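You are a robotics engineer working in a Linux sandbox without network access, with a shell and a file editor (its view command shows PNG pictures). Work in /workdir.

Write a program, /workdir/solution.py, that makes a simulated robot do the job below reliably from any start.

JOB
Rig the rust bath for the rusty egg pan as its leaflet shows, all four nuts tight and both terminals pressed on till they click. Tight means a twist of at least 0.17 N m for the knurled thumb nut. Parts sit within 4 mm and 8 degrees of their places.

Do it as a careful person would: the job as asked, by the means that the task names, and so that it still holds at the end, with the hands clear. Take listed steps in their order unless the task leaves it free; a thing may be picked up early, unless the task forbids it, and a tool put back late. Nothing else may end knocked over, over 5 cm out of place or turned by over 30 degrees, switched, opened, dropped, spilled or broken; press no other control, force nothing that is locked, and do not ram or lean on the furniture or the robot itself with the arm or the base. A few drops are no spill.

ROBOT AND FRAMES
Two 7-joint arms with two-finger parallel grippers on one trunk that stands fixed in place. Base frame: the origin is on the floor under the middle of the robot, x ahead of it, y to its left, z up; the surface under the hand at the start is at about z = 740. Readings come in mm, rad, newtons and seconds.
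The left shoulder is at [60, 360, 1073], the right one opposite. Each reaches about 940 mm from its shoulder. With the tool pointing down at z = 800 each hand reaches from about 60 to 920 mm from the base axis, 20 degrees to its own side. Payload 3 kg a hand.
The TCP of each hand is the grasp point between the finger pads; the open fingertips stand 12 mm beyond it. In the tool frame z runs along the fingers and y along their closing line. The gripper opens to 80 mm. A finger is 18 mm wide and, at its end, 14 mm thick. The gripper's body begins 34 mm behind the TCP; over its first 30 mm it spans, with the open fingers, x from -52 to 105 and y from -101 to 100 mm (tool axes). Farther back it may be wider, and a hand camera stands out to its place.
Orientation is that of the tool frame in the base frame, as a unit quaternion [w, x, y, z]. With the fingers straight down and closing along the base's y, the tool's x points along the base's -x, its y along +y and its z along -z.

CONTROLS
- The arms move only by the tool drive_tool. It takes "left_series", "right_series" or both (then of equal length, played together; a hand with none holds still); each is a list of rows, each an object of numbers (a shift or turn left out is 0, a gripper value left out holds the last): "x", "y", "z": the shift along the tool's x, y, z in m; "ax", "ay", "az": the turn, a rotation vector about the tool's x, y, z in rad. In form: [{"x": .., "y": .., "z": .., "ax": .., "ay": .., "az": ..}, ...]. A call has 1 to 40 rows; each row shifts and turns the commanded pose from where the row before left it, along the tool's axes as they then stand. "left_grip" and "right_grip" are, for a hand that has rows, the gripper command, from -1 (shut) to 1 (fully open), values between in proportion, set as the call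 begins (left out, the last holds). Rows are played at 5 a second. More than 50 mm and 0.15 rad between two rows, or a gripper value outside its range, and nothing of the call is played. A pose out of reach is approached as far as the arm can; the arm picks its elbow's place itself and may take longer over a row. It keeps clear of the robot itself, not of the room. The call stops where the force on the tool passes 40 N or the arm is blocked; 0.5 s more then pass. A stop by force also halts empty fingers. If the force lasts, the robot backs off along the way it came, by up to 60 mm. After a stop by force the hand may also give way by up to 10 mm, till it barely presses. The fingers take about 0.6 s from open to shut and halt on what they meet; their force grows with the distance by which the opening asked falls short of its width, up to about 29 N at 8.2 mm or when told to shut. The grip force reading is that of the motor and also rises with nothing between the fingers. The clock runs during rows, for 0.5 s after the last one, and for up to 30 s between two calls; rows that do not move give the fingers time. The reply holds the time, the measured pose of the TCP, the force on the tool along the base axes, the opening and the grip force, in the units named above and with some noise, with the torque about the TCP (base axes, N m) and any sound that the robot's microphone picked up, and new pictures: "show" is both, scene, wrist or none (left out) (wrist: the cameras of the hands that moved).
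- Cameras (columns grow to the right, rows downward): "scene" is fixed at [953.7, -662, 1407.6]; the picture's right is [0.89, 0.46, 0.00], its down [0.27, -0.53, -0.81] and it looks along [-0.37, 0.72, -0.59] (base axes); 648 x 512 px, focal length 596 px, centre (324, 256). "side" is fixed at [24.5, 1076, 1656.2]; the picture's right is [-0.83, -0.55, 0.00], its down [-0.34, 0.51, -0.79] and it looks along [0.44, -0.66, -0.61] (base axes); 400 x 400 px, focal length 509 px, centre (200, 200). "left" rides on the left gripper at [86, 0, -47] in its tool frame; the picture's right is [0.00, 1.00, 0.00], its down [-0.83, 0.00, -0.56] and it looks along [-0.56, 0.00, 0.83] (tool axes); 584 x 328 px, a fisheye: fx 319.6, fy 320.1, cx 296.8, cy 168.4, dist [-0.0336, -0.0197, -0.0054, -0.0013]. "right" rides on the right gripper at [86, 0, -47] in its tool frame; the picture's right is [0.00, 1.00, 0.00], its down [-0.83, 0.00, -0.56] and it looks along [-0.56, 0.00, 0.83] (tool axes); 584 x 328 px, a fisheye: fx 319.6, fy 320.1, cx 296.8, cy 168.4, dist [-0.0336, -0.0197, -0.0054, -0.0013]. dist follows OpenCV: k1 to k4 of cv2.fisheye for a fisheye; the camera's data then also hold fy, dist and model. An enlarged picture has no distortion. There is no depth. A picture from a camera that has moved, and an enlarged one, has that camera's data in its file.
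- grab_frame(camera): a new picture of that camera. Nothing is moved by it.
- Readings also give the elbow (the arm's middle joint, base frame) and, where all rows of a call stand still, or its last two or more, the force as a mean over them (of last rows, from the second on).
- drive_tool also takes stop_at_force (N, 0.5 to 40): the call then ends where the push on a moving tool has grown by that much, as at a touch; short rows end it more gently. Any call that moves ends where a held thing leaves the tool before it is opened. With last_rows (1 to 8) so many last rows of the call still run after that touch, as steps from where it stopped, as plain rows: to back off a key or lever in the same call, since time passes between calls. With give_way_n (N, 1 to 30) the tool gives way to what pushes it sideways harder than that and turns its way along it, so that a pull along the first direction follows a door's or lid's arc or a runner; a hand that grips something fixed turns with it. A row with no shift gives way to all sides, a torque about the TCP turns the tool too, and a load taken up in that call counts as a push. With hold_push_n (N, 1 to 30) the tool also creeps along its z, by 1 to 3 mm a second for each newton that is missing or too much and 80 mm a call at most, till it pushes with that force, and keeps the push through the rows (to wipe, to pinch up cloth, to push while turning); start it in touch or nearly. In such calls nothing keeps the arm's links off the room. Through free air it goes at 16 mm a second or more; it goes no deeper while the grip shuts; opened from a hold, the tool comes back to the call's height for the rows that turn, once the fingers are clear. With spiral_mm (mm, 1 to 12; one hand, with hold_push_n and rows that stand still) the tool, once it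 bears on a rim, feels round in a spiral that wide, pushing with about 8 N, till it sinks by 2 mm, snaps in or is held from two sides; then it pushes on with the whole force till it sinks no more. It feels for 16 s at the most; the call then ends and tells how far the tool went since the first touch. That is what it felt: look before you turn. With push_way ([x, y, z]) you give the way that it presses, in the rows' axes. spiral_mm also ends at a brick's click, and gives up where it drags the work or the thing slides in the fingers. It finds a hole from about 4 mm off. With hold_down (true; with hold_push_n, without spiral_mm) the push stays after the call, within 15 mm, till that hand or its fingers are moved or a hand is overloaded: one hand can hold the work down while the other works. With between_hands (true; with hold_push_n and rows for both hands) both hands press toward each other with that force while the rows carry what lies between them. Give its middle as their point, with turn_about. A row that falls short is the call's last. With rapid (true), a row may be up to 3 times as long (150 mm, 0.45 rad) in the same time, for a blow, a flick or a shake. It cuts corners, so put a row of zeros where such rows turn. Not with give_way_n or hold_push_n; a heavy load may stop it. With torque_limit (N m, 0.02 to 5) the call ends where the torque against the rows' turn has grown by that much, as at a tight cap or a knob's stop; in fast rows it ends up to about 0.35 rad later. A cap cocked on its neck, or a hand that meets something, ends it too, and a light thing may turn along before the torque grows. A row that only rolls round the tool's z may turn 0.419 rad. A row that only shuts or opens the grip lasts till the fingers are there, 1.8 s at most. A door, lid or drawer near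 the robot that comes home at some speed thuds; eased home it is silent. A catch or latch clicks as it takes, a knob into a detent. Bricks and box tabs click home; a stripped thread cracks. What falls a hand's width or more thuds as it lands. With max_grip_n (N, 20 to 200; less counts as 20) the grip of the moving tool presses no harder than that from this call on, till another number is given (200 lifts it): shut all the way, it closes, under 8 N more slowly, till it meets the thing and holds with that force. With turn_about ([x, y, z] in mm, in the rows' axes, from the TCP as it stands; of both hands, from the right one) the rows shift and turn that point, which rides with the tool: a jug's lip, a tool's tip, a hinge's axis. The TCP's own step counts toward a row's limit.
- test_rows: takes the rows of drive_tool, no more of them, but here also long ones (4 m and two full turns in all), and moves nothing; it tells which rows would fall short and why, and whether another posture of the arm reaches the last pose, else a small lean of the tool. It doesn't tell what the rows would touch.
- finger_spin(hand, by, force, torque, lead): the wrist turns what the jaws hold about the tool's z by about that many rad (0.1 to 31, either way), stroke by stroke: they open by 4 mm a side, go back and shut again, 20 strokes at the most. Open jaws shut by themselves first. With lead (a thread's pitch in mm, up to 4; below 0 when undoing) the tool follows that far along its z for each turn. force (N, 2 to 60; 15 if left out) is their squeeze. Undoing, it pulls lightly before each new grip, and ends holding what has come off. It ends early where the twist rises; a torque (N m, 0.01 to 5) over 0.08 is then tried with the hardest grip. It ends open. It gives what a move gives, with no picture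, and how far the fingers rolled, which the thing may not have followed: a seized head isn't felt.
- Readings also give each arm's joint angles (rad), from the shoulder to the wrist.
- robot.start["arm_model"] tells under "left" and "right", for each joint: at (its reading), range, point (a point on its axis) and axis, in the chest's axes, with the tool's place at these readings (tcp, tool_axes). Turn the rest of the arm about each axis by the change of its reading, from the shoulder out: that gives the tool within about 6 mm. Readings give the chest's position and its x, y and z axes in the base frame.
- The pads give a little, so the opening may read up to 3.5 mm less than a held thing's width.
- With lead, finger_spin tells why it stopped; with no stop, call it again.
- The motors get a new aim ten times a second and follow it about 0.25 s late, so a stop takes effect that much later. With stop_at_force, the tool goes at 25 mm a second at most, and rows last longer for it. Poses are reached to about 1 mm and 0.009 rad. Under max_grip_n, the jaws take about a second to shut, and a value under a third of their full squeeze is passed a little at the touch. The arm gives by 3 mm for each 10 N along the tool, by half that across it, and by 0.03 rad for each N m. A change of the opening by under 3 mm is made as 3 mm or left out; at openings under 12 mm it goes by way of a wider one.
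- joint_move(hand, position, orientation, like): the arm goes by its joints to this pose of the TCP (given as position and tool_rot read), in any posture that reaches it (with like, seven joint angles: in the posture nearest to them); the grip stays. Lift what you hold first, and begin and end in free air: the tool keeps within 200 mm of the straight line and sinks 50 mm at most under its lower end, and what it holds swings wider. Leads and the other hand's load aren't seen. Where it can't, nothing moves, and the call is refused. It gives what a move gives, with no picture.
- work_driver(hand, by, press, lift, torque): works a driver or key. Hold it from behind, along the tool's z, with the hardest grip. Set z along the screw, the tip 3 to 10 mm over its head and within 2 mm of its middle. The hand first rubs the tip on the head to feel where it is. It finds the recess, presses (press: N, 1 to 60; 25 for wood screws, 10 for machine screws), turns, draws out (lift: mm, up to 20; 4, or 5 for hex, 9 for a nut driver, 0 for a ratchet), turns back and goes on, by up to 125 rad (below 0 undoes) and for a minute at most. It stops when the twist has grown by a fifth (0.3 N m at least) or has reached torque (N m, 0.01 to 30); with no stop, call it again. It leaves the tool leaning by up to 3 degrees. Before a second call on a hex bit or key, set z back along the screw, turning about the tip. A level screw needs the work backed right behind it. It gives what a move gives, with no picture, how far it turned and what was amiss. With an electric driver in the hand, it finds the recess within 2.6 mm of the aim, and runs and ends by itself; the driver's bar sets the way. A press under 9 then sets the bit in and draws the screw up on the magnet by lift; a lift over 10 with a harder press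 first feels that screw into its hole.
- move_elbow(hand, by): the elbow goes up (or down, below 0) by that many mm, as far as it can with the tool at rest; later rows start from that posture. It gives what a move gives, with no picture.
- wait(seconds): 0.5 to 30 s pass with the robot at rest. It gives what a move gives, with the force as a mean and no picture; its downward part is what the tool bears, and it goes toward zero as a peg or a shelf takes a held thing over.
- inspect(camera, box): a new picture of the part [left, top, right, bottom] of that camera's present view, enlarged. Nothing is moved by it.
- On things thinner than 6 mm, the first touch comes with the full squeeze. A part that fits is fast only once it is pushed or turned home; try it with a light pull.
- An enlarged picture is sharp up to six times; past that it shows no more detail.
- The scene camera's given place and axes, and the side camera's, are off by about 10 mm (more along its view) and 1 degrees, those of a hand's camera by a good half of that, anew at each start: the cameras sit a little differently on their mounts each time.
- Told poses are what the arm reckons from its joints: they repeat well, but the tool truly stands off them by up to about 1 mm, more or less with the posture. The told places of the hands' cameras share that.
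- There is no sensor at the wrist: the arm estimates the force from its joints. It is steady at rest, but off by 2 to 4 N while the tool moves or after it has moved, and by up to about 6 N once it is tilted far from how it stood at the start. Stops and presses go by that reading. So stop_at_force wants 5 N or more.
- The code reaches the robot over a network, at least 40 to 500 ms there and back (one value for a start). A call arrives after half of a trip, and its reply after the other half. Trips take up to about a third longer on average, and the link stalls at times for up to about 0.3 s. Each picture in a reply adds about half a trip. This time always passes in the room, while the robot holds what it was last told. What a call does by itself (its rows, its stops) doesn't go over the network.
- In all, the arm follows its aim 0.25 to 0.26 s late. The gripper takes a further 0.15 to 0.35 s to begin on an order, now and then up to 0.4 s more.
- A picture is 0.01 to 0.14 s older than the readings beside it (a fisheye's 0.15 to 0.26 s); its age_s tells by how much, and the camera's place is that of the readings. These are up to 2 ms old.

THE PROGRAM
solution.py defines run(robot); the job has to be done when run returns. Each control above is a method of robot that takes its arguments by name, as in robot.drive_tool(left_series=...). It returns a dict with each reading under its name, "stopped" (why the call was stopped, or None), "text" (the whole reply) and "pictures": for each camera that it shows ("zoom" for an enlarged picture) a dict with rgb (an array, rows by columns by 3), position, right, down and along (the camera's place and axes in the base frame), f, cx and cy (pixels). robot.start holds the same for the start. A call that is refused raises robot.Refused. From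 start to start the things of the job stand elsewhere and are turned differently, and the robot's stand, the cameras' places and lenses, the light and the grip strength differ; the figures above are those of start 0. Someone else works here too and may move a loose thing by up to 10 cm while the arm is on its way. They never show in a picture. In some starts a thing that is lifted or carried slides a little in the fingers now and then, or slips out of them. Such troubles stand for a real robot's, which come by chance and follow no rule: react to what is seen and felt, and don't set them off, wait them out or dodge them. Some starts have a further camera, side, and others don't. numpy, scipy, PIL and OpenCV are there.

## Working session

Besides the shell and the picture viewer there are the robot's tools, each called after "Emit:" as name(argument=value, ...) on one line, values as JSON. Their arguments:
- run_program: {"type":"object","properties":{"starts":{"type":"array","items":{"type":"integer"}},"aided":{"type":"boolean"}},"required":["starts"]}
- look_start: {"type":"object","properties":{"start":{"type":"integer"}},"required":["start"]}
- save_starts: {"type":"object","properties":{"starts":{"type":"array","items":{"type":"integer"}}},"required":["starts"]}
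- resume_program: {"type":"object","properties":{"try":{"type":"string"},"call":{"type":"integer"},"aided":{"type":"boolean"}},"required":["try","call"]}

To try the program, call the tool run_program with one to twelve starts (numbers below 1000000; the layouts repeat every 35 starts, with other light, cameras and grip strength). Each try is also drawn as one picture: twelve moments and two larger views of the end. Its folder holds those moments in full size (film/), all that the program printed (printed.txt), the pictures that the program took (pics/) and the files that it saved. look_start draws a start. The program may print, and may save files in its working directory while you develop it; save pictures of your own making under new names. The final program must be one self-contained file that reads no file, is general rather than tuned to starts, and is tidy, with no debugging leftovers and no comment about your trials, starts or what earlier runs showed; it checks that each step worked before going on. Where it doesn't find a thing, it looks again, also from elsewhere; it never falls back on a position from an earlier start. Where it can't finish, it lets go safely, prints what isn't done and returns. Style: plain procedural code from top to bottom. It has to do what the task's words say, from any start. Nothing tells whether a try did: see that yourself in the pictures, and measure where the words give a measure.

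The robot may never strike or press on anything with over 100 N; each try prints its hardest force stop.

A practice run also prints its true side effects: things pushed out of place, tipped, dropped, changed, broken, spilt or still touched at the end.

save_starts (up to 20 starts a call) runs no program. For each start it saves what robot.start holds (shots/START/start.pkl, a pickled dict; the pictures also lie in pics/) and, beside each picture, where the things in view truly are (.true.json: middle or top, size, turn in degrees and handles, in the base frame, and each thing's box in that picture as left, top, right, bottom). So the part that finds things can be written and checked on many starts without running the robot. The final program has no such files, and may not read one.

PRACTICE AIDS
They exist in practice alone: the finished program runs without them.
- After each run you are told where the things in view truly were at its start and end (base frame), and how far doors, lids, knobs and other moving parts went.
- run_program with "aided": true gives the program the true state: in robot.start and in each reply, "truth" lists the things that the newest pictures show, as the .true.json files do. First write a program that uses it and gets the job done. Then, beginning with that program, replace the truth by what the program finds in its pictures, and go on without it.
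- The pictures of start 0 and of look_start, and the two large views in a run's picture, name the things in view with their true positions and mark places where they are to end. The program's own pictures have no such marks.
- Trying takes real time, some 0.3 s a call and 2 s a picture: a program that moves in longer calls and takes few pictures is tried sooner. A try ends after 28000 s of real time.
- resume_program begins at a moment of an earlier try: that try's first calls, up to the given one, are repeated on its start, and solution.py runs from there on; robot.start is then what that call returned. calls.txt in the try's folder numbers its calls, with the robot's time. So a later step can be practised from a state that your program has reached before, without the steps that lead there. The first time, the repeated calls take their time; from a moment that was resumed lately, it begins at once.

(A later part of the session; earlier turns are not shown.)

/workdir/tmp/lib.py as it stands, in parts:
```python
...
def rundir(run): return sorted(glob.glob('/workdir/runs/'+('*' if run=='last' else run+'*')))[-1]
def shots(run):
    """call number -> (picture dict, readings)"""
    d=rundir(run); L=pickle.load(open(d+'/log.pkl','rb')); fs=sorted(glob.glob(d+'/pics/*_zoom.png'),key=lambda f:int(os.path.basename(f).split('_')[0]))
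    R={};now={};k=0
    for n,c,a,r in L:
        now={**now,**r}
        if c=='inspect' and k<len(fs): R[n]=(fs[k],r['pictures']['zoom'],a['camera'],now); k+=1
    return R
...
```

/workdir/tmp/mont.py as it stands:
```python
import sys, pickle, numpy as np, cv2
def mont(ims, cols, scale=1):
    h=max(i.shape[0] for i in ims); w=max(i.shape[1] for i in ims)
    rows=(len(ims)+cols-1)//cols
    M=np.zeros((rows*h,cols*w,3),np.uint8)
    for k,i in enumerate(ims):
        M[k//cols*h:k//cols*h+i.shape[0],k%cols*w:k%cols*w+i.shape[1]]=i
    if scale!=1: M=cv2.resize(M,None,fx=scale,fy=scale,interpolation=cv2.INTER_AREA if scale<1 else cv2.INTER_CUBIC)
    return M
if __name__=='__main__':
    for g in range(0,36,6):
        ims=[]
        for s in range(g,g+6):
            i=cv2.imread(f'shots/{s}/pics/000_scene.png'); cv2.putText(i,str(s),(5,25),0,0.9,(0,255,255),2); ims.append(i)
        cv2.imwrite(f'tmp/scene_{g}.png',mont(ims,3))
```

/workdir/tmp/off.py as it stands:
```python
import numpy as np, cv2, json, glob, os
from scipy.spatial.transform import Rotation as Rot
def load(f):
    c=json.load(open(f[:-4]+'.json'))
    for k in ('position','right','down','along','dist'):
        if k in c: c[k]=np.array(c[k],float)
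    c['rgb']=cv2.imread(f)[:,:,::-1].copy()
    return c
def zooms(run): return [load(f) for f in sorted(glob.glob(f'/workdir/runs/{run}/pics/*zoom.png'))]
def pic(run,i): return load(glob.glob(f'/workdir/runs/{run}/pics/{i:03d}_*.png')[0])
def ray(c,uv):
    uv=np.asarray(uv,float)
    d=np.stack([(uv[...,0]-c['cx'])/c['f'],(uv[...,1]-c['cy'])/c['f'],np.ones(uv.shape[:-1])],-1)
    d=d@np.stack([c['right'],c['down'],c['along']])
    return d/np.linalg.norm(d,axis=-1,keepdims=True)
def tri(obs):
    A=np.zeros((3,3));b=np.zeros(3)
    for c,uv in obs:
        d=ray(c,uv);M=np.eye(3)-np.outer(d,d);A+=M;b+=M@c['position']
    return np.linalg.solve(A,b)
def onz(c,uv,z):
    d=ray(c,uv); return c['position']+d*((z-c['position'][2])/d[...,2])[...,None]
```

```bash
cd /workdir && cat src/30_motion.py src/40_calibrate.py
```

```text
# ---------------------------------------------------------------- moving and looking

def call(control, **arguments):
    reply = getattr(LINK['robot'], control)(**arguments)
    NOW.update({key: value for key, value in reply.items() if key != 'pictures'})
    return reply


def told_pose(hand):
    w, x, y, z = NOW[hand + '_tool_rot']
    return frame(NOW[hand + '_position'], Rotation.from_quat([x, y, z, w]).as_rotvec())


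def tool(hand):
    return inv(BASE[hand]) @ told_pose(hand)


def aimed(hand):
    return inv(BASE[hand]) @ AIM[hand]


def width(hand):
    return NOW[hand + '_gripper_width']


def hand_shape(hand, whole=True):
    fingers = both_fingers(FINGER, width(hand))
    return moved(joined(fingers, PALM) if whole else fingers, tool(hand))


def poses_between(hand, start, goal, step):
    """The poses on the straight way, a row apart; the wrist turns the way round that stays within its range."""
    (lean0, yaw0), (lean1, yaw1) = lean_and_yaw(hand, start), lean_and_yaw(hand, goal)
    angle = norm(lean1 - lean0) + math.radians(abs(yaw1 - yaw0))
    count = max(1, math.ceil(max(norm(goal[:3, 3] - start[:3, 3]) / step, angle / min(0.14, step / 100))))
    return [frame((1 - t) * start[:3, 3] + t * goal[:3, 3], (1 - t) * lean0 + t * lean1) @ downward(yaw=(1 - t) * yaw0 + t * yaw1)
            for t in np.arange(1, count + 1) / count]


def rows_for(start, poses):
    steps = [inv(a) @ b for a, b in zip([start] + poses, poses)]
    return [dict(zip(('x', 'y', 'z', 'ax', 'ay', 'az'), map(float, [*step[:3, 3] / 1000, *turn_of(step)]))) for step in steps]


def path_through(hand, goals, step):
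    """The base-frame poses of the rows that lead through the goals, with a row of rest at each."""
    poses = [AIM[hand]]
    for goal in goals:
        poses += poses_between(hand, poses[-1], BASE[hand] @ goal, step)
        poses.append(poses[-1])
    return poses[1:]


def move(hand, *goals, step=45.0, opening=None, **options):
    """Drives through the goals. Gives True where nothing stopped the hand."""
    if opening is not None:
        options[hand + '_grip'] = float(np.clip(opening / 40 - 1, -1, 1))
    poses = path_through(hand, goals, step)
    for first in range(0, len(poses), 40):
        batch = poses[first:first + 40]
        reply = call('drive_tool', **{hand + '_series': rows_for(AIM[hand], batch)}, **options)
        AIM[hand] = told_pose(hand)
        miss = inv(batch[-1]) @ AIM[hand]
        if reply['stopped'] or norm(miss[:3, 3]) > 12:
            return False
        # The motors' aims are coarse: a small miss says little about the commanded pose.
        AIM[hand] = AIM[hand] @ inv(frame(np.clip(0.75 * miss[:3, 3], -0.55, 0.55), np.clip(0.75 * turn_of(miss), -0.005, 0.005)))
    return True


def must_move(hand, *goals, **options):
    if not move(hand, *goals, **options):
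        raise Trouble(f'the {hand} hand was stopped on its way')


def set_opening(hand, opening):
    call('drive_tool', **{hand + '_series': [{'z': 0.0}], hand + '_grip': float(np.clip(opening / 40 - 1, -1, 1))})


def reachable(hand, *goals):
    poses = [AIM[hand]]
    for goal in goals:
        poses += poses_between(hand, poses[-1], BASE[hand] @ goal, 150)[2::3] + [BASE[hand] @ goal]
    try:
        return 'every row is in reach' in call('test_rows', **{hand + '_series': rows_for(poses[0], poses[1:])})['text']
    except LINK['robot'].Refused:
        return False


def at_height(pose, z):
    return shift(z=z - pose[2, 3]) @ pose


def route(hand, start, goal, opening=80):
    """The way to the goal: up till the hand and its load clear everything on the way, across and down."""
    load = [solid for part in PARTS.values() if part['hand'] == hand for solid in moved(part['shape'], part['grip'])['solids']]
    points = skin(both_fingers(FINGER, opening)['solids'] + PALM['solids'] + load, 12)
    heights = np.maximum(swollen(height_map(), 18), 85) + 18
    level = max(pose[2, 3] - over(apply(pose, points), heights).min() for pose in [start] + poses_between(hand, start, goal, 20))
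    return [at_height(pose, level) for pose in (start, goal) if pose[2, 3] < level - 1] + [goal]


def travel(hand, goal, **options):
    must_move(hand, *route(hand, aimed(hand), goal), **options)


def viewpoint(point, distance, yaw, pitch):
    """The tool pose that has the point in the middle of the hand camera's picture."""
    return downward(point, yaw, pitch) @ inv(frame(apply(TOLD_CAMERA, (0, 0, distance))))


def look(hand, point=None, size=0.0):
    """An enlarged picture of that hand's camera: `size` mm round the point, or else the widest square."""
    half, middle = 164, np.array([297, 164])
    if point is not None:
        camera = dict(LINK['lens'][hand], pose=tool(hand) @ MOUNT[hand] @ TOLD_CAMERA)
        half = int(np.clip(camera['f'] * math.atan2(size / 2, norm(point - camera['pose'][:3, 3])), 40, 164))
        middle = np.clip(project(camera, point), half, [584 - half, 328 - half]).astype(int)
    box = [int(v) for v in (*(middle - half), *(middle + half))]
    return make_view(call('inspect', camera=hand, box=box)['pictures']['zoom'], hand)
# ---------------------------------------------------------------- finding the tank and calibrating the hands on it

def likeliest_tank(views, poses, gap):
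    scores = sum(outline_contrast(dict(view, cue=blueness(view)), TANK_BODY, np.array(poses), gap) for view in views)
    return [poses[i] for i in np.argsort(-scores)]


def tank_candidates(pictures):
    """Places in the base frame where the pictures show something like the blue tank, the likeliest first."""
    grid = [shift(x, y, 752) for x in range(250, 800, 12) for y in range(-350, 450, 12)]
    found = []
    for pose in likeliest_tank([make_view(picture) for picture in pictures.values()], grid, 10)[:400]:
        if all(norm(pose[:3, 3] - other[:3, 3]) > 70 for other in found):
            found.append(pose)
    return found[:3]


def finger_mount(views):
    """The camera's mount as far as the open finger pads tell it."""
    offsets = np.array([shift(*xyz) for xyz in itertools.product(np.arange(-16, 16, 1.5), repeat=3)])
    scores = sum(outline_contrast(dict(view, cue=darkness(view), pose=view['told']), both_fingers(PAD, 80),
                                  view['told_tool'] @ offsets, 1.0) for view in views)
    return inv(offsets[scores.argmax()])


def nearby_tank(views, base, mount):
    grid = [base @ shift(x, y) @ spin('z', turn) for x in range(-48, 49, 6) for y in range(-48, 49, 6) for turn in range(-21, 22, 3)]
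    return likeliest_tank([dict(view, pose=camera_pose(view, mount)) for view in views], grid, 4)[0]


def fit_tank(views, base, mount, rough):
    """Fits the tank's frame and the camera's mount together to the tank and the finger pads in the views."""
    pads = both_fingers(PAD, 80)
    darks = [dict(view, cue=darkness(view), blockers=[]) for view in views]
    views = [dict(view, blockers=moved(both_fingers(FINGER, 80), view['told_tool'])['solids']) for view in views]
    views = [dict(view, cue=blueness(view)) for view in views] if rough else views

    def unpack(x):
        return base @ frame(x[:3], (0, 0, x[3])), mount @ frame(x[4:7], x[7:])

    def scene(x):
        tank, camera = unpack(x)
        return ([(dict(view, pose=camera_pose(view, camera)), TANK_RIM if rough else TANK, tank) for view in views]
                + [(dict(view, pose=camera_pose(view, camera)), pads, view['told_tool']) for view in darks] * 3)

    x, quality = fit_edges(scene, [10, 10, 3, 0.05, 3, 3, 3, 0.012, 0.012, 0.012], (10, 7, 5, 3, 2) if rough else (2, 1.5, 1, 1))
    return (*unpack(x), quality)


def calibrate(hand):
    """Looks at the tank from four sides. Gives True where it was found; sets that hand's frame and mount."""
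    views = []
    for yaw, pitch in ((0, -30), (-50, 0), (40, -5), (120, -5)):
        travel(hand, viewpoint((0, 0, 103), 265, -SIDE[hand] * yaw, pitch), opening=80)
        views.append(look(hand))
        if len(views) == 1:
            BASE[hand] = nearby_tank(views, BASE[hand], np.eye(4))
    mount = finger_mount(views)
    base, mount, _ = fit_tank(views, nearby_tank(views, BASE[hand], mount), mount, True)
    base, mount, quality = fit_tank(views, base, mount, False)
    if quality > 0.55:
        BASE[hand], MOUNT[hand] = base, mount
    return quality > 0.55


def park(hand):
    travel(hand, downward((-40, SIDE[hand] * 400, 350), 0))


def find_tank(robot):
    LINK.update(robot=robot, lens={hand: make_view(robot.start['pictures'][hand]) for hand in OTHER})
    NOW.update({key: value for key, value in robot.start.items() if key != 'pictures'})
    AIM.update({hand: told_pose(hand) for hand in OTHER})
    pictures = robot.start['pictures']
    for _ in range(2):
        for candidate in tank_candidates(pictures):
            BASE.update(left=candidate, right=candidate)
            MOUNT.update(left=np.eye(4), right=np.eye(4))
            park('right')
            found = calibrate('left')
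            park('left')
            BASE['right'] = BASE['left']
            if found and calibrate('right'):
                return
        pictures = {camera: call('grab_frame', camera=camera)['pictures'][camera] for camera in pictures}
    raise Trouble('the tank was not found')
```

```bash
cd /workdir && cat src/45_finding.py src/50_large.py
```

```text
# ---------------------------------------------------------------- finding the parts

def ramp(values, low, high):
    return np.clip((values - low) / (high - low), 0, 1)


def colour_of(view, colour):
    """How much each pixel has that colour, judged against the colour of the board."""
    red, green, blue = np.moveaxis(2 * np.log(view['smooth']) - view['tint'], 2, 0)
    glare = ramp(view['smooth'][..., :2].min(2), 0.975, 0.995)
    grey = ramp(blue - red, 0.2, 0.4)
    if colour == 'brass':
        return np.maximum(ramp(green - blue, 0.2, 0.5) * ramp(red - green, 0.5, 0.3), glare)
    if colour == 'red':
        return ramp(red - green, 0.3, 0.55) * ramp(2 * green - red - blue, -0.35, -0.6)
    if colour == 'rust':
        return ramp(red - green, 0.2, 0.35)
    return grey * ramp(green, -0.25, -0.5) if colour == 'black' else grey


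def open_ground(view, *left_out):
    """Which pixels show the table or the board, as far as is known."""
    size = view['rgb'].shape[0]
    pixels = np.stack(np.meshgrid(*[np.arange(1.5, size, 4)] * 2), -1)
    points = on_level(view, pixels, -2).reshape(-1, 3)
    free = ~hidden(points, view['pose'][:3, 3], among(view, *left_out)['blockers'], 2) & (points[:, 0] > TABLE_EDGE)
    return cv2.resize(free.reshape(pixels.shape[:2]).astype(np.float32), (size, size))


def loose_parts():
    return [name for name, part in PARTS.items() if part['small'] and not part['done'] and not part['hand']]


def cue_for(view, name):
    """Where the view may show the part: by its colour, and in doubt before other things."""
    return np.minimum(colour_of(view, PARTS[name]['colour']), 0.6 + 0.4 * open_ground(view, name, *loose_parts()))


def heart_of(name):
    """The middle of the part's thickest piece, in its own frame."""
    return max(PARTS[name]['shape']['solids'], key=lambda solid: solid[1].prod())[0][:3, 3]


def likeness(name, views):
    """Gives a function that tells for many poses of the part how well each fills the views' cues and rests on something."""
    solids = PARTS[name]['shape']['solids']
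    points = skin([(at, np.maximum(half - 1, 0.2), is_round) for at, half, is_round in solids], 4)
    points = points[np.random.default_rng(0).permutation(len(points))[:160]]
    ground = height_map(name, *loose_parts())

    def score(poses):
        placed = placed_at(poses, points)
        gap = over(placed, ground)
        filled = np.mean([sample(view['cue'], project(view, placed)).mean(1) for view in views], axis=0)
        return filled - 0.02 * np.clip(gap.min(1) - 2.5, 0, 10) - 0.5 * ramp(-gap, 0, 4).mean(1)
    return score


def resting_poses(name, place):
    """The part on each of its sides and turned every way, with its heart over the place."""
    solids = PARTS[name]['shape']['solids']
    sides = [spin('x', 90), np.eye(4), spin('x', 180)] + [spin('y', 90)] * (PARTS[name]['turns'] < 4) + [spin('x', 50), spin('x', 130)]
    floor = place[2] - over(place, height_map(name, *loose_parts()))
    groups = []
    for side in sides:
        side = side @ frame(-heart_of(name))
        lift = floor - apply(side, skin(solids, 4))[:, 2].min()
        groups.append(np.array([shift(*place[:2], lift) @ spin('z', yaw) @ side for yaw in range(0, 360, 3)]))
    return groups


def climb(score, seeds, heart):
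    """Improves each seed pose by random steps about its heart."""
    random = np.random.default_rng(0)
    for size in np.geomspace(4, 0.4, 14):
        steps = random.normal(size=(40, 6)) * random.uniform(0.2, 1, (40, 1)) * size * [1, 1, 1, 0.05, 0.05, 0.05]
        steps = np.array([np.eye(4)] + [frame(heart) @ frame(step[:3], step[3:]) @ frame(-heart) for step in steps])
        tries = seeds[:, None] @ steps
        seeds = tries[np.arange(len(seeds)), score(tries.reshape(-1, 4, 4)).reshape(len(seeds), -1).argmax(1)]
    return seeds


def dot_agreement(name, views, pose):
    """A cap has a brass dot on its top and none below: above zero where the views bear this pose out."""
    total = 0.0
    for view, (z, sign) in itertools.product(views if 'cap' in name else [], ((22, 1), (0, -1))):
        middle, eye = apply(pose, [[0, 0, z]]), view['pose'][:3, 3]
        if sign * unit(eye - middle[0]) @ pose[:3, 2] > 0.25 and not hidden(middle, eye, among(view, name)['blockers'])[0]:
            spot = apply(pose, [[x, y, z] for x in range(-2, 3) for y in range(-2, 3)])
            total += sign * (np.sort(sample(colour_of(view, 'brass'), project(view, spot)[None]))[0, -4:].mean() - 0.3)
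    return total


def search_pose(name, views, place):
    """The part's likeliest pose about the place, how well it fills its colour and how well its edges fit."""
    cued = [dict(view, cue=cue_for(view, name)) for view in views]
    score = likeness(name, cued)
    seeds = []
    for poses in resting_poses(name, place):
        scores = score(poses).reshape(4, -1)
        seeds += [quarter[best] for quarter, best in zip(poses.reshape(4, -1, 4, 4), scores.argmax(1))]
    seeds = climb(score, np.array(seeds), heart_of(name))
    distinct = []
    for seed in seeds[np.argsort(-score(seeds))]:
        if all(seed[:3, 2] @ other[:3, 2] < 0.96 for other in distinct):
            distinct.append(seed)
    fits = [fit_part(name, views, seed, (1.5, 1.5, 1.5, 0.1, 0.1, 0.1), (3, 2, 1.5, 1, 1), seed @ frame(heart_of(name))) for seed in distinct[:6]]
    fits = [(pose, score(pose[None])[0], quality) for pose, quality in fits]
    return max(fits, key=lambda fit: fit[1] + fit[2] + 0.3 * dot_agreement(name, views, fit[0]))


def blobs(view, name):
    """The places on the open ground that have the part's colour."""
    scale = view['f'] / view['pose'][2, 3]
    cue = colour_of(view, PARTS[name]['colour']) * open_ground(view, name, *loose_parts())
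    cue = cv2.GaussianBlur(cue, (0, 0), 5 * scale)
    found = []
    while cue.max() > 0.4 and len(found) < 8:
        pixel = cv2.minMaxLoc(cue)[3]
        cv2.circle(cue, pixel, int(22 * scale), 0, -1)
        found.append(on_level(view, pixel, 6))
    return found


def fit_part(name, views, guess, spread, reaches=(4, 3, 2, 1, 1), pivot=None):
    return fit_pose([among(view, name) for view in views], PARTS[name]['shape'], guess, spread, reaches, pivot)
# ---------------------------------------------------------------- taking and seating the large parts

def middle_and_size(name, pose):
    points = apply(pose, PARTS[name]['shape']['edges'][:, 0])
    return (points.min(0) + points.max(0)) / 2, norm(np.ptp(points, axis=0))


def look_at(hand, name, pose):
    middle, size = middle_and_size(name, pose)
    return look(hand, middle, size + 50)


def registered(view):
    """The view with the arm's error taken out, by where it shows the tank."""
    tank, _ = fit_pose([among(view)], TANK, np.eye(4), (0.8, 0.8, 0.8, 0, 0, 0.003), (2.5, 1.5, 1, 1), shift(z=RIM))
    return dict(view, pose=inv(tank) @ view['pose'], error=inv(tank))


def watch_tank(hand):
    """Puts the idle hand where its camera sees the work on the tank."""
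    for yaw in (65, 80, 95):
        goal = viewpoint((0, 0, 185), 400, -SIDE[hand] * yaw, 25)
        if norm(aimed(hand)[:3, 3] - goal[:3, 3]) < 5:
            return
        if reachable(hand, *route(hand, aimed(hand), goal)):
            return travel(hand, goal, opening=80)
    raise Trouble(f'the {hand} hand cannot get a view of the tank')


def take_from_rack(name):
    part = PARTS[name]
    hand = part['taker']
    middle, size = middle_and_size(name, part['pose'])
    travel(hand, viewpoint(middle, max(1.15 * size, 230), 0, -10), opening=80)
    part['pose'], quality = fit_part(name, [look_at(hand, name, part['pose'])], part['pose'], part['play'], (6, 4, 3, 2, 1, 1))
    travel(hand, part['pose'] @ part['hold'] @ shift(z=-35), opening=part['opening'])
    part['pose'], quality = fit_part(name, [look(hand)], part['pose'], np.array(part['play']) / 3)
    goal = part['pose'] @ part['hold']
    must_move(hand, goal @ shift(z=-25), goal, step=8, stop_at_force=10)
    set_opening(hand, 0)
    if abs(width(hand) - part['width']) > 2:
        raise Trouble(f'the {name} is not between the fingers')
    part.update(hand=hand, grip=inv(part['hold']))
    must_move(hand, frame(45 * part['pose'][:3, 2]) @ aimed(hand), step=15)


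def gauge(name):
    """Measures how the held part sits in the fingers. Gives the views and the arm's error against the tank."""
    part = PARTS[name]
    hand = part['hand']
    views = [registered(look(hand)), registered(look_at(OTHER[hand], name, pose_of(name)))]
    true_tool = views[0]['error'] @ tool(hand)
    pose, quality = fit_part(name, views, true_tool @ part['grip'], (3, 0.4, 3, 0.004, 0.05, 0.004), pivot=true_tool)
    part['grip'] = inv(true_tool) @ pose
    return views, views[0]['error']


def way_in(name, views):
    """The poses that the part has to pass, from just over its seat down."""
    part = PARTS[name]
    hover = shift(z=part['entry']) @ part['seat']
    if name != 'bridge':
        return [hover, part['seat']]
    pan = PARTS['pan']
    pan['pose'], _ = fit_part('pan', views, pan['pose'], (0.5, 0.5, 0.2, 0.01, 0.01, 0.01), (3, 2, 1, 1))
    over = shift(*apply(pan['pose'], (0, 0, 171))[:2]) @ hover
    return [over, shift(z=-25) @ over, shift(z=25) @ part['seat'], part['seat']]


def line_up(name):
    """Brings the held part over its seat. Gives the tool's goals from there down."""
    part = PARTS[name]
    hand = part['hand']
    for _ in range(4):
        views, error = gauge(name)
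        poses = [inv(error) @ pose for pose in way_in(name, views)]
        off = apart(part['shape'], pose_of(name), at_height(poses[0], pose_of(name)[2, 3]))
        must_move(hand, poses[0] @ inv(part['grip']), step=10)
        if off < 4:
            break
    steady = aimed(hand)
    steady[:3, 3] = -tool(hand)[:3, :3] @ part['grip'][:3, 3]
    return [frame(pose[:3, 3]) @ steady for pose in poses]


def seat_large(name):
    part = PARTS[name]
    hand = part['hand']
    travel(hand, shift(z=part['entry'] + 5) @ part['seat'] @ inv(part['grip']))
    for force in (8, 14, 14, 18):
        goals = line_up(name)
        move(hand, *goals[:-1], shift(z=-2.5) @ goals[-1], step=4, stop_at_force=force)
        views, error = gauge(name)
        pose = error @ pose_of(name)
        if apart(part['shape'], pose, part['seat']) < 5:
            break
        must_move(hand, at_height(aimed(hand), goals[0][2, 3]), step=10)
    else:
        raise Trouble(f'the {name} does not go down onto its seat')
    set_opening(hand, width(hand) + 6)
    part.update(hand=None, pose=pose)
    must_move(hand, shift(z=60) @ aimed(hand), step=15)
    views = [registered(look(hand)), registered(look_at(OTHER[hand], name, part['seat']))]
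    part['pose'], quality = fit_part(name, views, part['seat'], (1.5, 1.5, 1, 0.02, 0.02, 0.02))
    part['seated'] = True
```

```bash
cd /workdir && cat dev/hooks.py dev/tail.py dev/e4.py tmp/w5.py tmp/w2.py tmp/lib.py
```

```text
# ================= DEV HOOKS =================
import pickle as _pk, base64 as _b64, traceback as _tb, time as _time
np.set_printoptions(suppress=True, linewidth=200, precision=2)
_LOG = []; _N = [0]; _K = [0]
_STD = ('time_s', 'left_', 'right_', 'chest ')
_F = open('log.txt', 'w')
def P(*a):
    print(f'[{_N[0]}]', *a, file=_F, flush=True)
def SAY(*a):
    P(*a); print(f'[{_N[0]}]', *a)
def ps(T):
    return f'{np.round(T[:3,3],1)} {np.round(np.degrees(turn_of(T)),1)}'
_call0 = call
def call(control, **a):
    _N[0] += 1
    r = _call0(control, **a)
    rec = {k: v for k, v in r.items() if k not in ('pictures', 'text', 'truth')}
    rec['text'] = r.get('text')
    rec['pictures'] = {c: {k: v for k, v in p.items() if k != 'rgb'} for c, p in (r.get('pictures') or {}).items()}
    _LOG.append((_N[0], control, {k: v for k, v in a.items() if not k.endswith('series')}, rec))
    extra = [l for l in (r.get('text') or '').split('\n') if l and not l.startswith(_STD) and 'joints allow' not in l]
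    if control not in ('inspect', 'test_rows', 'grab_frame') and extra and DEV.get('verbose', 1):
        P('  >', control, ' | '.join(extra).replace("the force on the tool changed by as much as was asked; the commanded pose now lies on the row's line, as far along as the tool got", 'touch')[:400])
    return r
def overlay(views, shape, pose, guess=None, tag=''):
    ims = []
    for view in views:
        img = view['rgb'][:, :, ::-1].copy()
        for T, col in ((guess, (255, 0, 255)), (pose, (0, 255, 0))):
            if T is None: continue
            e = visible_edges(view, shape, T)
            for u, v in project(view, apply(T, e[:, 0])):
                cv2.circle(img, (int(round(u * 8)), int(round(v * 8))), 7, col, -1, cv2.LINE_AA, 3)
        img = img[::-1, ::-1].copy()
        cv2.putText(img, f'{_N[0]} {tag}', (5, 20), 0, 0.6, (0, 255, 255), 2)
        ims.append(img)
    _K[0] += 1
    for i, img in enumerate(ims):
        cv2.imwrite(f'ov_{_N[0]:04d}_{_K[0]:03d}_{i}.jpg', img, [1, 88])
def checkpoint(name):
    state = dict(AIM=AIM, BASE=BASE, MOUNT=MOUNT, NOW={k: v for k, v in NOW.items() if k not in ('truth', 'arm_model')},
                 PARTS={n: {k: v for k, v in p.items() if k not in ('shape', 'kind')} for n, p in PARTS.items()}, N=_N[0],
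                 lens={h: {k: v for k, v in l.items() if k not in ('rgb', 'smooth')} for h, l in LINK['lens'].items()})
    _pk.dump(state, open(f'state_{name}.pkl', 'wb'))
    P('=== checkpoint', name, 't', NOW.get('time_s'))
def restore(robot):
    state = _pk.loads(_b64.b64decode(DEV['state']))
    AIM.update(state['AIM']); BASE.update(state['BASE']); MOUNT.update(state['MOUNT']); NOW.update(state['NOW'])
    if 'lay_out_kit' in globals(): lay_out_kit()
    for n, p in state['PARTS'].items():
        if n in PARTS: PARTS[n].update(p)
    _N[0] = state['N']; LINK.update(robot=robot, lens=state['lens'])
    NOW.update({k: v for k, v in robot.start.items() if k != 'pictures'})
def truth_of(name):
    """nearest true thing of that kind: centre in the tank frame by the true origin"""
    return None
if 'fit_part' in globals():
    _fp0 = fit_part
    def fit_part(name, views, guess, spread, *a, **k):
        import sys as _s
        T, q = _fp0(name, views, guess, spread, *a, **k)
        who = _s._getframe(1).f_code.co_name
        piv = k.get('pivot'); piv = guess if piv is None else piv
        if not DEV.get('quiet'):
            P(f'{who}: {name} q={q:.2f} {ps(T)} d={ps(inv(piv) @ T @ inv(guess) @ piv)}', *[ps(v['error']) for v in views if 'error' in v])
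        if q < DEV.get('ovq', 0): overlay([among(v, name) for v in views], PARTS[name]['shape'], T, guess, f'{name} {q:.2f}')
        return T, q


_run0 = run
def run(robot):
    t0 = _time.process_time()
    try:
        _run0(robot)
    except Exception:
        P(_tb.format_exc()); print(_tb.format_exc()[-300:])
    finally:
        P('end; cpu', round(_time.process_time() - t0, 1), 't', NOW.get('time_s'))
        _pk.dump(_LOG, open('log.pkl', 'wb'))
def survey():
    for h,pts in (('right',[(-40,-290,0),(150,-290,0),(160,-10,0),(-110,-10,0)]),('left',[(-40,280,0),(150,280,0)])):
        park(OTHER[h])
        for p in pts:
            for yaw,pitch in ((-90*SIDE[h],-32),(-150*SIDE[h],-28),(0,-15)):
                g=viewpoint(p,340,yaw,pitch)
                if reachable(h,*route(h,aimed(h),g)):
                    travel(h,g,opening=0); look(h); P('survey',p,yaw); break
def run(robot):
    lay_out_kit()
    find_tank(robot)
    for h in BASE: P(h,ps(BASE[h]),ps(MOUNT[h]))
    checkpoint('tank')
    for name,part in PARTS.items():
        h=part['taker']
        try:
            watch_tank(OTHER[h])
            take_from_rack(name)
            seat_large(name)
        except Trouble as e:
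            SAY('TROUBLE',name,e,width(h),_LOG[-1][3]['stopped'],ps(tool(h)))
            checkpoint('trouble_'+name.replace(' ',''))
            look(h); call('grab_frame',camera='scene')
            if part['hand'] is None or width(h)<1.5:
                part['hand']=None; set_opening(h,50)
            else: return
        if name=='bridge':
            checkpoint('bridge'); survey()
    checkpoint('links')
    for h in OTHER: park(h)
exec(open('/workdir/tmp/w2.py').read().split("if __name__")[0])
def world(run,stage):
    st=state(run,stage); lay_out_kit()
    for n,p in st['PARTS'].items():
        if n in PARTS: PARTS[n].update(pose=p['pose'],done=p.get('seated',p.get('done')))
TINT.update(left=np.array([-.27,-.53,-.89]),right=np.array([-.31,-.53,-.89]))
ims=[]
for s in sys.argv[1:]:
    run=f'015_start{s}'; vs=surveys(run); world(run,'bridge')
    for v in vs[:4]:
        img=v['rgb'][:,:,::-1].copy()
        for name,col in (('nut 1',(255,0,0)),('red cap',(0,255,0)),('black cap',(0,255,255)),('thermometer',(0,0,255))):
            for b in blobs(v,name):
                t=time.time(); T,sc,q=search_pose(name,[v],b)
                print(s,name,np.round(b[:2]),f'{sc:.2f} {q:.2f}',np.round(apply(T,heart_of(name)),1),np.round(T[:3,2],2),f'{time.time()-t:.1f}s')
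                if sc>.6: draw(v,PARTS[name]['shape'],T,img,1,col)
        ims.append(show(v,s,img))
out(ims,4,.75)
exec(open('/workdir/tmp/lib.py').read())
import re
def surveys(run):
    state(run,'bridge'); S=shots(run)
    return [getview(S,int(re.match(r'\[(\d+)',l)[1])) for l in open(rundir(run)+'/log.txt') if 'survey' in l]
if __name__=='__main__':
    vs=surveys(sys.argv[1])
    out([show(v,i) for i,v in enumerate(vs)],3,1)
# offline: load all src modules + drawing helpers
import sys,glob,os,json,pickle,time
sys.path.insert(0,'/workdir/tmp')
for _f in sorted(glob.glob('/workdir/src/*.py')): exec(compile(open(_f).read(),_f,'exec'))
from mont import mont
from off import load,zooms,pic
np.set_printoptions(suppress=True,linewidth=200,precision=2)
def draw(view,shape,pose,img=None,sc=1,col=(0,255,0)):
    img=cv2.resize(view['rgb'][:,:,::-1].copy(),None,fx=sc,fy=sc,interpolation=cv2.INTER_CUBIC) if img is None else img
    for u,v in project(view,apply(pose,visible_edges(view,shape,pose)[:,0])):
        cv2.circle(img,(int(round(((u+.5)*sc-.5)*8)),int(round(((v+.5)*sc-.5)*8))),7,col,-1,cv2.LINE_AA,3)
    return img
def out(ims,cols,sc=1,name='a'): cv2.imwrite(f'/workdir/tmp/{name}.png',mont(ims,cols,sc))
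def origin(s):
    b=[t for f in glob.glob(f'/workdir/shots/{s}/pics/000_*.true.json') for t in json.load(open(f))['things'] if 'bridge' in t['name']][0]['centre']
    return np.array([b[0]-127,b[1]-275,752])
def rundir(run): return sorted(glob.glob('/workdir/runs/'+('*' if run=='last' else run+'*')))[-1]
def shots(run):
    """call number -> (picture dict, readings)"""
    d=rundir(run); L=pickle.load(open(d+'/log.pkl','rb')); fs=sorted(glob.glob(d+'/pics/*_zoom.png'),key=lambda f:int(os.path.basename(f).split('_')[0]))
    R={};now={};k=0
    for n,c,a,r in L:
        now={**now,**r}
        if c=='inspect' and k<len(fs): R[n]=(fs[k],r['pictures']['zoom'],a['camera'],now); k+=1
    return R
def state(run,name):
    st=pickle.load(open(rundir(run)+f'/state_{name}.pkl','rb'))
    for k in ('BASE','MOUNT','AIM','NOW'): globals()[k].update(st[k])
    return st
def getview(S,n):
    f,p,h,now=S[n]; NOW.update(now)
    return make_view(dict(p,rgb=cv2.imread(f)[:,:,::-1].copy()),h)
def show(v,txt='',img=None):
    i=(v['rgb'][::-1,::-1,::-1] if img is None else img[::-1,::-1]).copy(); cv2.putText(i,str(txt),(5,20),0,0.6,(0,255,255),2); return i
def plane(view,o,a,b,ra,rb,res,step=5,lab=10):
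    s=np.arange(ra[0],ra[1],res)+res/2;t=np.arange(rb[1],rb[0],-res)-res/2
    P=np.array(o,float)+s[None,:,None]*np.array(a)+t[:,None,None]*np.array(b)
    uv=project(view,P).astype(np.float32)
    img=cv2.remap(view['rgb'][:,:,::-1].copy(),uv[...,0],uv[...,1],cv2.INTER_CUBIC)
    for k in np.arange(-1000,1000,step):
        c=int(round((k-ra[0])/res)); r=int(round((rb[1]-k)/res)); col=(0,255,255) if k%lab==0 else (255,255,255)
        if 0<=c<img.shape[1]:
            img[::5,c]=col
            if k%lab==0: cv2.putText(img,str(int(k)),(c+2,12),0,0.4,(0,255,0),1)
        if 0<=r<img.shape[0]:
            img[r,::5]=col
            if k%lab==0: cv2.putText(img,str(int(k)),(0,r-2),0,0.4,(0,255,0),1)
    return img
def tri(obs):
    A=np.zeros((3,3));b=np.zeros(3)
    for v,uv in obs:
        d=rays(v,uv);M=np.eye(3)-np.outer(d,d);A+=M;b+=M@v['pose'][:3,3]
    return np.linalg.solve(A,b)
def fitdims(views,make,dims,pose,spread,dspread,reaches=(4,3,2,1.5,1,1)):
    """alternate pose fit and least squares on dims (edge points matched by index)"""
    dims=np.array(dims,float); sp=np.r_[spread,dspread]
    for reach in reaches:
        sh=make(*dims); F=[]
        for v in views:
            e=visible_edges(v,sh,pose)
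            if len(e): F.append((v,e,search_edges(v,e,pose,reach)))
        def miss(y):
            T=pose@frame(y[:3],y[3:6]); s2=make(*(dims+y[6:])); r=[]
            for v,e,(sp_,ac,sc,w) in F:
                big=dict(v,blockers=[]); e2=visible_edges(big,s2,pose)
                d=((e[:,None,0]-e2[None,:,0])**2).sum(2)+((e[:,None,2:]-e2[None,:,2:])**2).sum((2,3))*4
                j=d.argmin(1); pts=np.where((d.min(1)<0.05)[:,None],e2[j,0],e[:,0])
                r.append(((project(v,apply(T,pts))-sp_)*ac).sum(1)/sc)
            return np.concatenate(r)
        w=np.concatenate([f[2][3] for f in F]); m=miss(sp*0)
        J=np.column_stack([(miss(np.eye(len(sp))[i]*sp[i]*.01)-m)*100 for i in range(len(sp))]); st=np.zeros(len(sp))
        for soft in (.6,.4,.25,.15,.15):
            nz=max(soft*reach,.12); t=w/(1+((m+J@st)/nz)**2)**2/(3*nz)**2
            st=-np.linalg.solve(J.T@(J*t[:,None])+np.eye(len(sp)),J.T@(t*m))
        y=st*sp; pose=pose@frame(y[:3],y[3:6]); dims=dims+y[6:]
    return pose,dims
def ps(T): return f'{np.round(T[:3,3],1)} {np.round(np.degrees(turn_of(T)),1)}'
```

View /workdir/start0/pics/000_scene.png

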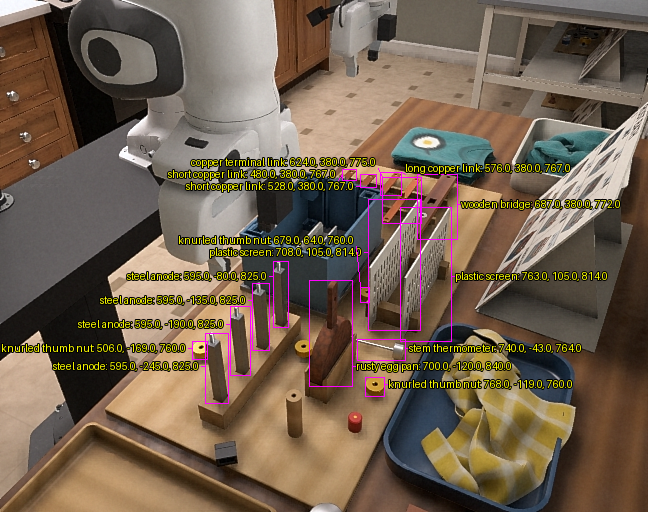

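```bash
cd /workdir && time python3 tmp/w5.py 4 7 | head -80
```

```text
4 nut 1 [ -56. -417.] 0.99 0.34 [ -55.5 -420.     2.5] [-0.07  1.    0.02] 0.6s
4 nut 1 [  76. -160.] 0.99 0.31 [  76.8 -158.1   11.8] [-0.6   0.49 -0.63] 0.6s
4 nut 1 [ -30. -252.] 0.97 0.48 [ -30.9 -253.9   11.9] [0.09 0.73 0.67] 0.6s
4 red cap [   2. -322.] 0.96 0.61 [   2.4 -322.2   11.2] [-0.08  0.03  1.  ] 0.7s
4 black cap [  76. -222.] 0.95 0.49 [  73.  -223.2   13.9] [0.03 0.97 0.22] 0.6s
4 thermometer [  76. -222.] 0.94 0.25 [  75.3 -221.8    6.8] [ 0.23  0.13 -0.96] 0.6s
4 thermometer [ 173. -386.] 0.77 0.00 [ 185.3 -387.2    8.6] [ 0.05 -0.26 -0.97] 0.5s
4 nut 1 [ -54. -413.] 0.98 0.69 [ -55.9 -414.9   10.3] [-0.06 -0.06  1.  ] 0.6s
4 nut 1 [ 183. -228.] 0.98 0.42 [ 185.8 -226.6   12.7] [0.31 0.58 0.75] 0.6s
4 nut 1 [ -67. -429.] 0.96 0.29 [ -61.2 -417.7    5.3] [-0.95  0.26  0.18] 0.6s
4 nut 1 [ -22. -257.] 0.38 0.29 [ -25.6 -259.4   13.2] [ 0.14 -0.96 -0.25] 0.6s
4 red cap [  -6. -322.] 0.80 0.59 [  -3.  -322.5   10.7] [0.4  0.08 0.91] 0.7s
4 black cap [  73. -221.] 0.84 0.58 [  70.3 -225.5   13.7] [-0.19  0.27 -0.95] 0.6s
4 thermometer [  71. -221.] 0.96 0.22 [  70.2 -221.     7.3] [-0.23  0.18 -0.95] 0.6s
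4 thermometer [ 170. -387.] 0.76 0.60 [ 168.7 -385.9   11.6] [-0.7  -0.71  0.11] 0.6s
4 thermometer [  71. -160.] 0.65 0.11 [  74.5 -163.5    9.6] [-0.23  0.4  -0.89] 0.6s
4 thermometer [ -32. -245.] 0.58 0.20 [ -29.6 -245.3    9.5] [-0.46  0.13 -0.88] 0.6s
4 nut 1 [ 186. -229.] 1.00 0.46 [ 186.1 -234.9    7.3] [ 0.04 -0.16 -0.99] 0.6s
4 nut 1 [  76. -155.] 0.97 0.38 [  75.3 -159.4   11.4] [-0.11 -0.53  0.84] 0.6s
4 nut 1 [  67. -173.] 0.99 0.35 [  75.5 -157.4   11.6] [ 0.68 -0.28  0.68] 0.6s
4 black cap [  71. -229.] 0.99 0.71 [  73.5 -233.3   12.1] [0.2  0.02 0.98] 0.7s
4 thermometer [  71. -229.] 0.96 0.44 [  70.4 -228.3   11. ] [-0.32 -0.48 -0.82] 0.6s
4 black cap [  80. -231.] 0.95 0.24 [  76.2 -234.1   13.4] [ 0.52  0.14 -0.84] 0.6s
4 thermometer [  80. -231.] 0.84 0.26 [  79.7 -234.    10.2] [ 0.49 -0.12 -0.86] 0.5s
7 nut 1 [  74. -416.] 1.00 0.49 [  73.7 -414.8   10.7] [-0.18  0.15  0.97] 0.6s
7 nut 1 [  92. -293.] 0.99 0.35 [  91.7 -292.3   12.3] [ 0.79 -0.31  0.53] 0.6s
7 red cap [ 185. -281.] 0.84 0.00 [ 193.1 -280.8    9.5] [0.99 0.   0.13] 0.6s
7 thermometer [ -89. -379.] 0.66 0.63 [ -88.8 -376.2   10.3] [-0.45  0.89  0.03] 0.6s
7 nut 1 [  74. -417.] 1.00 0.39 [  71.8 -417.8    8. ] [ 0.41  0.4  -0.82] 0.6s
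7 nut 1 [  91. -294.] 0.97 0.32 [  91.4 -293.4   12.5] [-0.75 -0.59  0.29] 0.6s
7 nut 1 [ 219. -161.] 0.91 0.31 [ 213.7 -163.4   13.1] [-0.88  0.3   0.38] 0.6s
7 red cap [ 184. -281.] 0.97 0.78 [ 183.5 -281.3   10.3] [-0.07 -0.03  1.  ] 0.7s
7 black cap [ 194. -367.] 0.90 0.34 [ 194.7 -364.6   13.2] [ 0.69 -0.7   0.21] 0.6s
7 thermometer [ 194. -367.] 0.97 0.29 [ 194.2 -367.2    7.2] [ 0.1  -0.2  -0.97] 0.6s
7 thermometer [ -70. -427.] 0.61 0.22 [ -69.1 -422.7    3. ] [ 0.47 -0.25 -0.85] 0.5s
7 nut 1 [ 216. -164.] 0.99 0.54 [ 215.3 -162.9   10.1] [-0.03  0.2   0.98] 0.6s
7 nut 1 [-126.   51.] 0.96 0.42 [-129.5   55.     0.1] [-0.8   0.58  0.12] 0.6s
real	0m34.330s
user	0m34.348s
sys	0m0.440s
```

View /workdir/tmp/a.png

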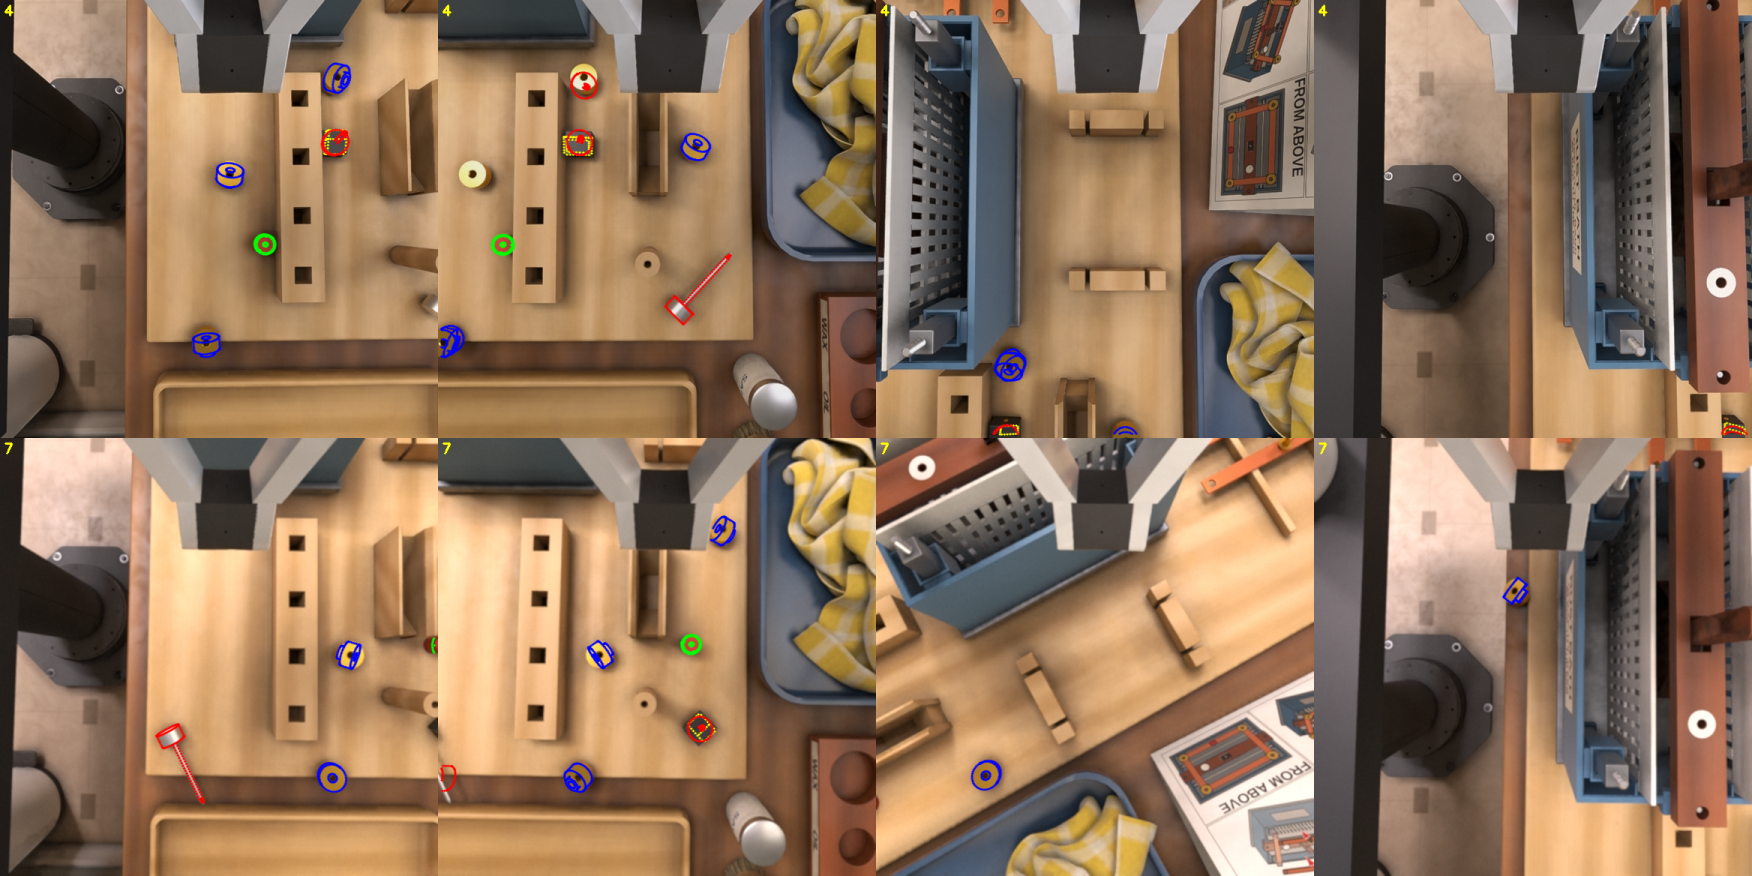

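```bash
cd /workdir && cat tmp/sv.py && python3 - <<'E'
exec(open('/workdir/tmp/lib.py').read())
S=shots('011_start2'); print([n for n in S if n>=160]); print(os.listdir(rundir('011_start2'))[:40])
E
python3 tmp/sv.py 011_start2 7 0.42 166-220; cat dev/e5.py
```

```text
# sv.py run cols scale n1,n2,..|a-b  : pictures by my call number
exec(open('/workdir/tmp/lib.py').read())
S=shots(sys.argv[1]); a=sys.argv[4]
ns=[n for n in S if int(a.split('-')[0])<=n<=int(a.split('-')[1])] if '-' in a else [int(i) for i in a.split(',')]
out([show({'rgb':cv2.imread(S[n][0])[:,:,::-1]},n) for n in ns],int(sys.argv[2]),float(sys.argv[3])); print(ns)
[160, 166, 169, 172, 175, 178, 181, 184, 188, 191, 194, 197, 201, 204, 207, 210, 214, 217, 220, 223, 227, 230, 244, 245, 250]
['film', 'state_bridge.pkl', 'calls.txt', 'solution.py', 'ov_0245_002_0.jpg', 'state_tank.pkl', 'ov_0230_001_0.jpg', 'printed.txt', 'ov_0245_002_1.jpg', 'state_anodes.pkl', 'pics', 'log.pkl', 'film.png', 'ov_0250_003_0.jpg']
[166, 169, 172, 175, 178, 181, 184, 188, 191, 194, 197, 201, 204, 207, 210, 214, 217, 220]
def err(h,g):
    e=inv(g)@tool(h); return np.r_[tool(h)[:3,3]-g[:3,3], 1000*turn_of(e)]
def run(robot):
    restore(robot)
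    for h,gs in (('left',[downward((-24,90,225),0,15),downward((58,24,225),-90,15)]),('right',[downward((-58,-90,225),0),downward((58,90,225),30)])):
        park(OTHER[h])
        for g in gs:
            travel(h,shift(z=12)@g); P('arrive',err(h,shift(z=12)@g))
            must_move(h,g,step=10); settle(h,g); P('settled',err(h,g))
            a=aimed(h)
            for k in (1,2,3): must_move(h,shift(z=-5*k)@a,step=5); P('  down',err(h,shift(z=-5*k)@g))
            must_move(h,shift(z=30)@g)
            lag=np.eye(4)
            for k in range(-3,4):
                t=shift(z=-5*k)@g
                must_move(h,t@lag,step=5); P('  step',err(h,t))
                lag=lag@inv(tool(h))@t
```

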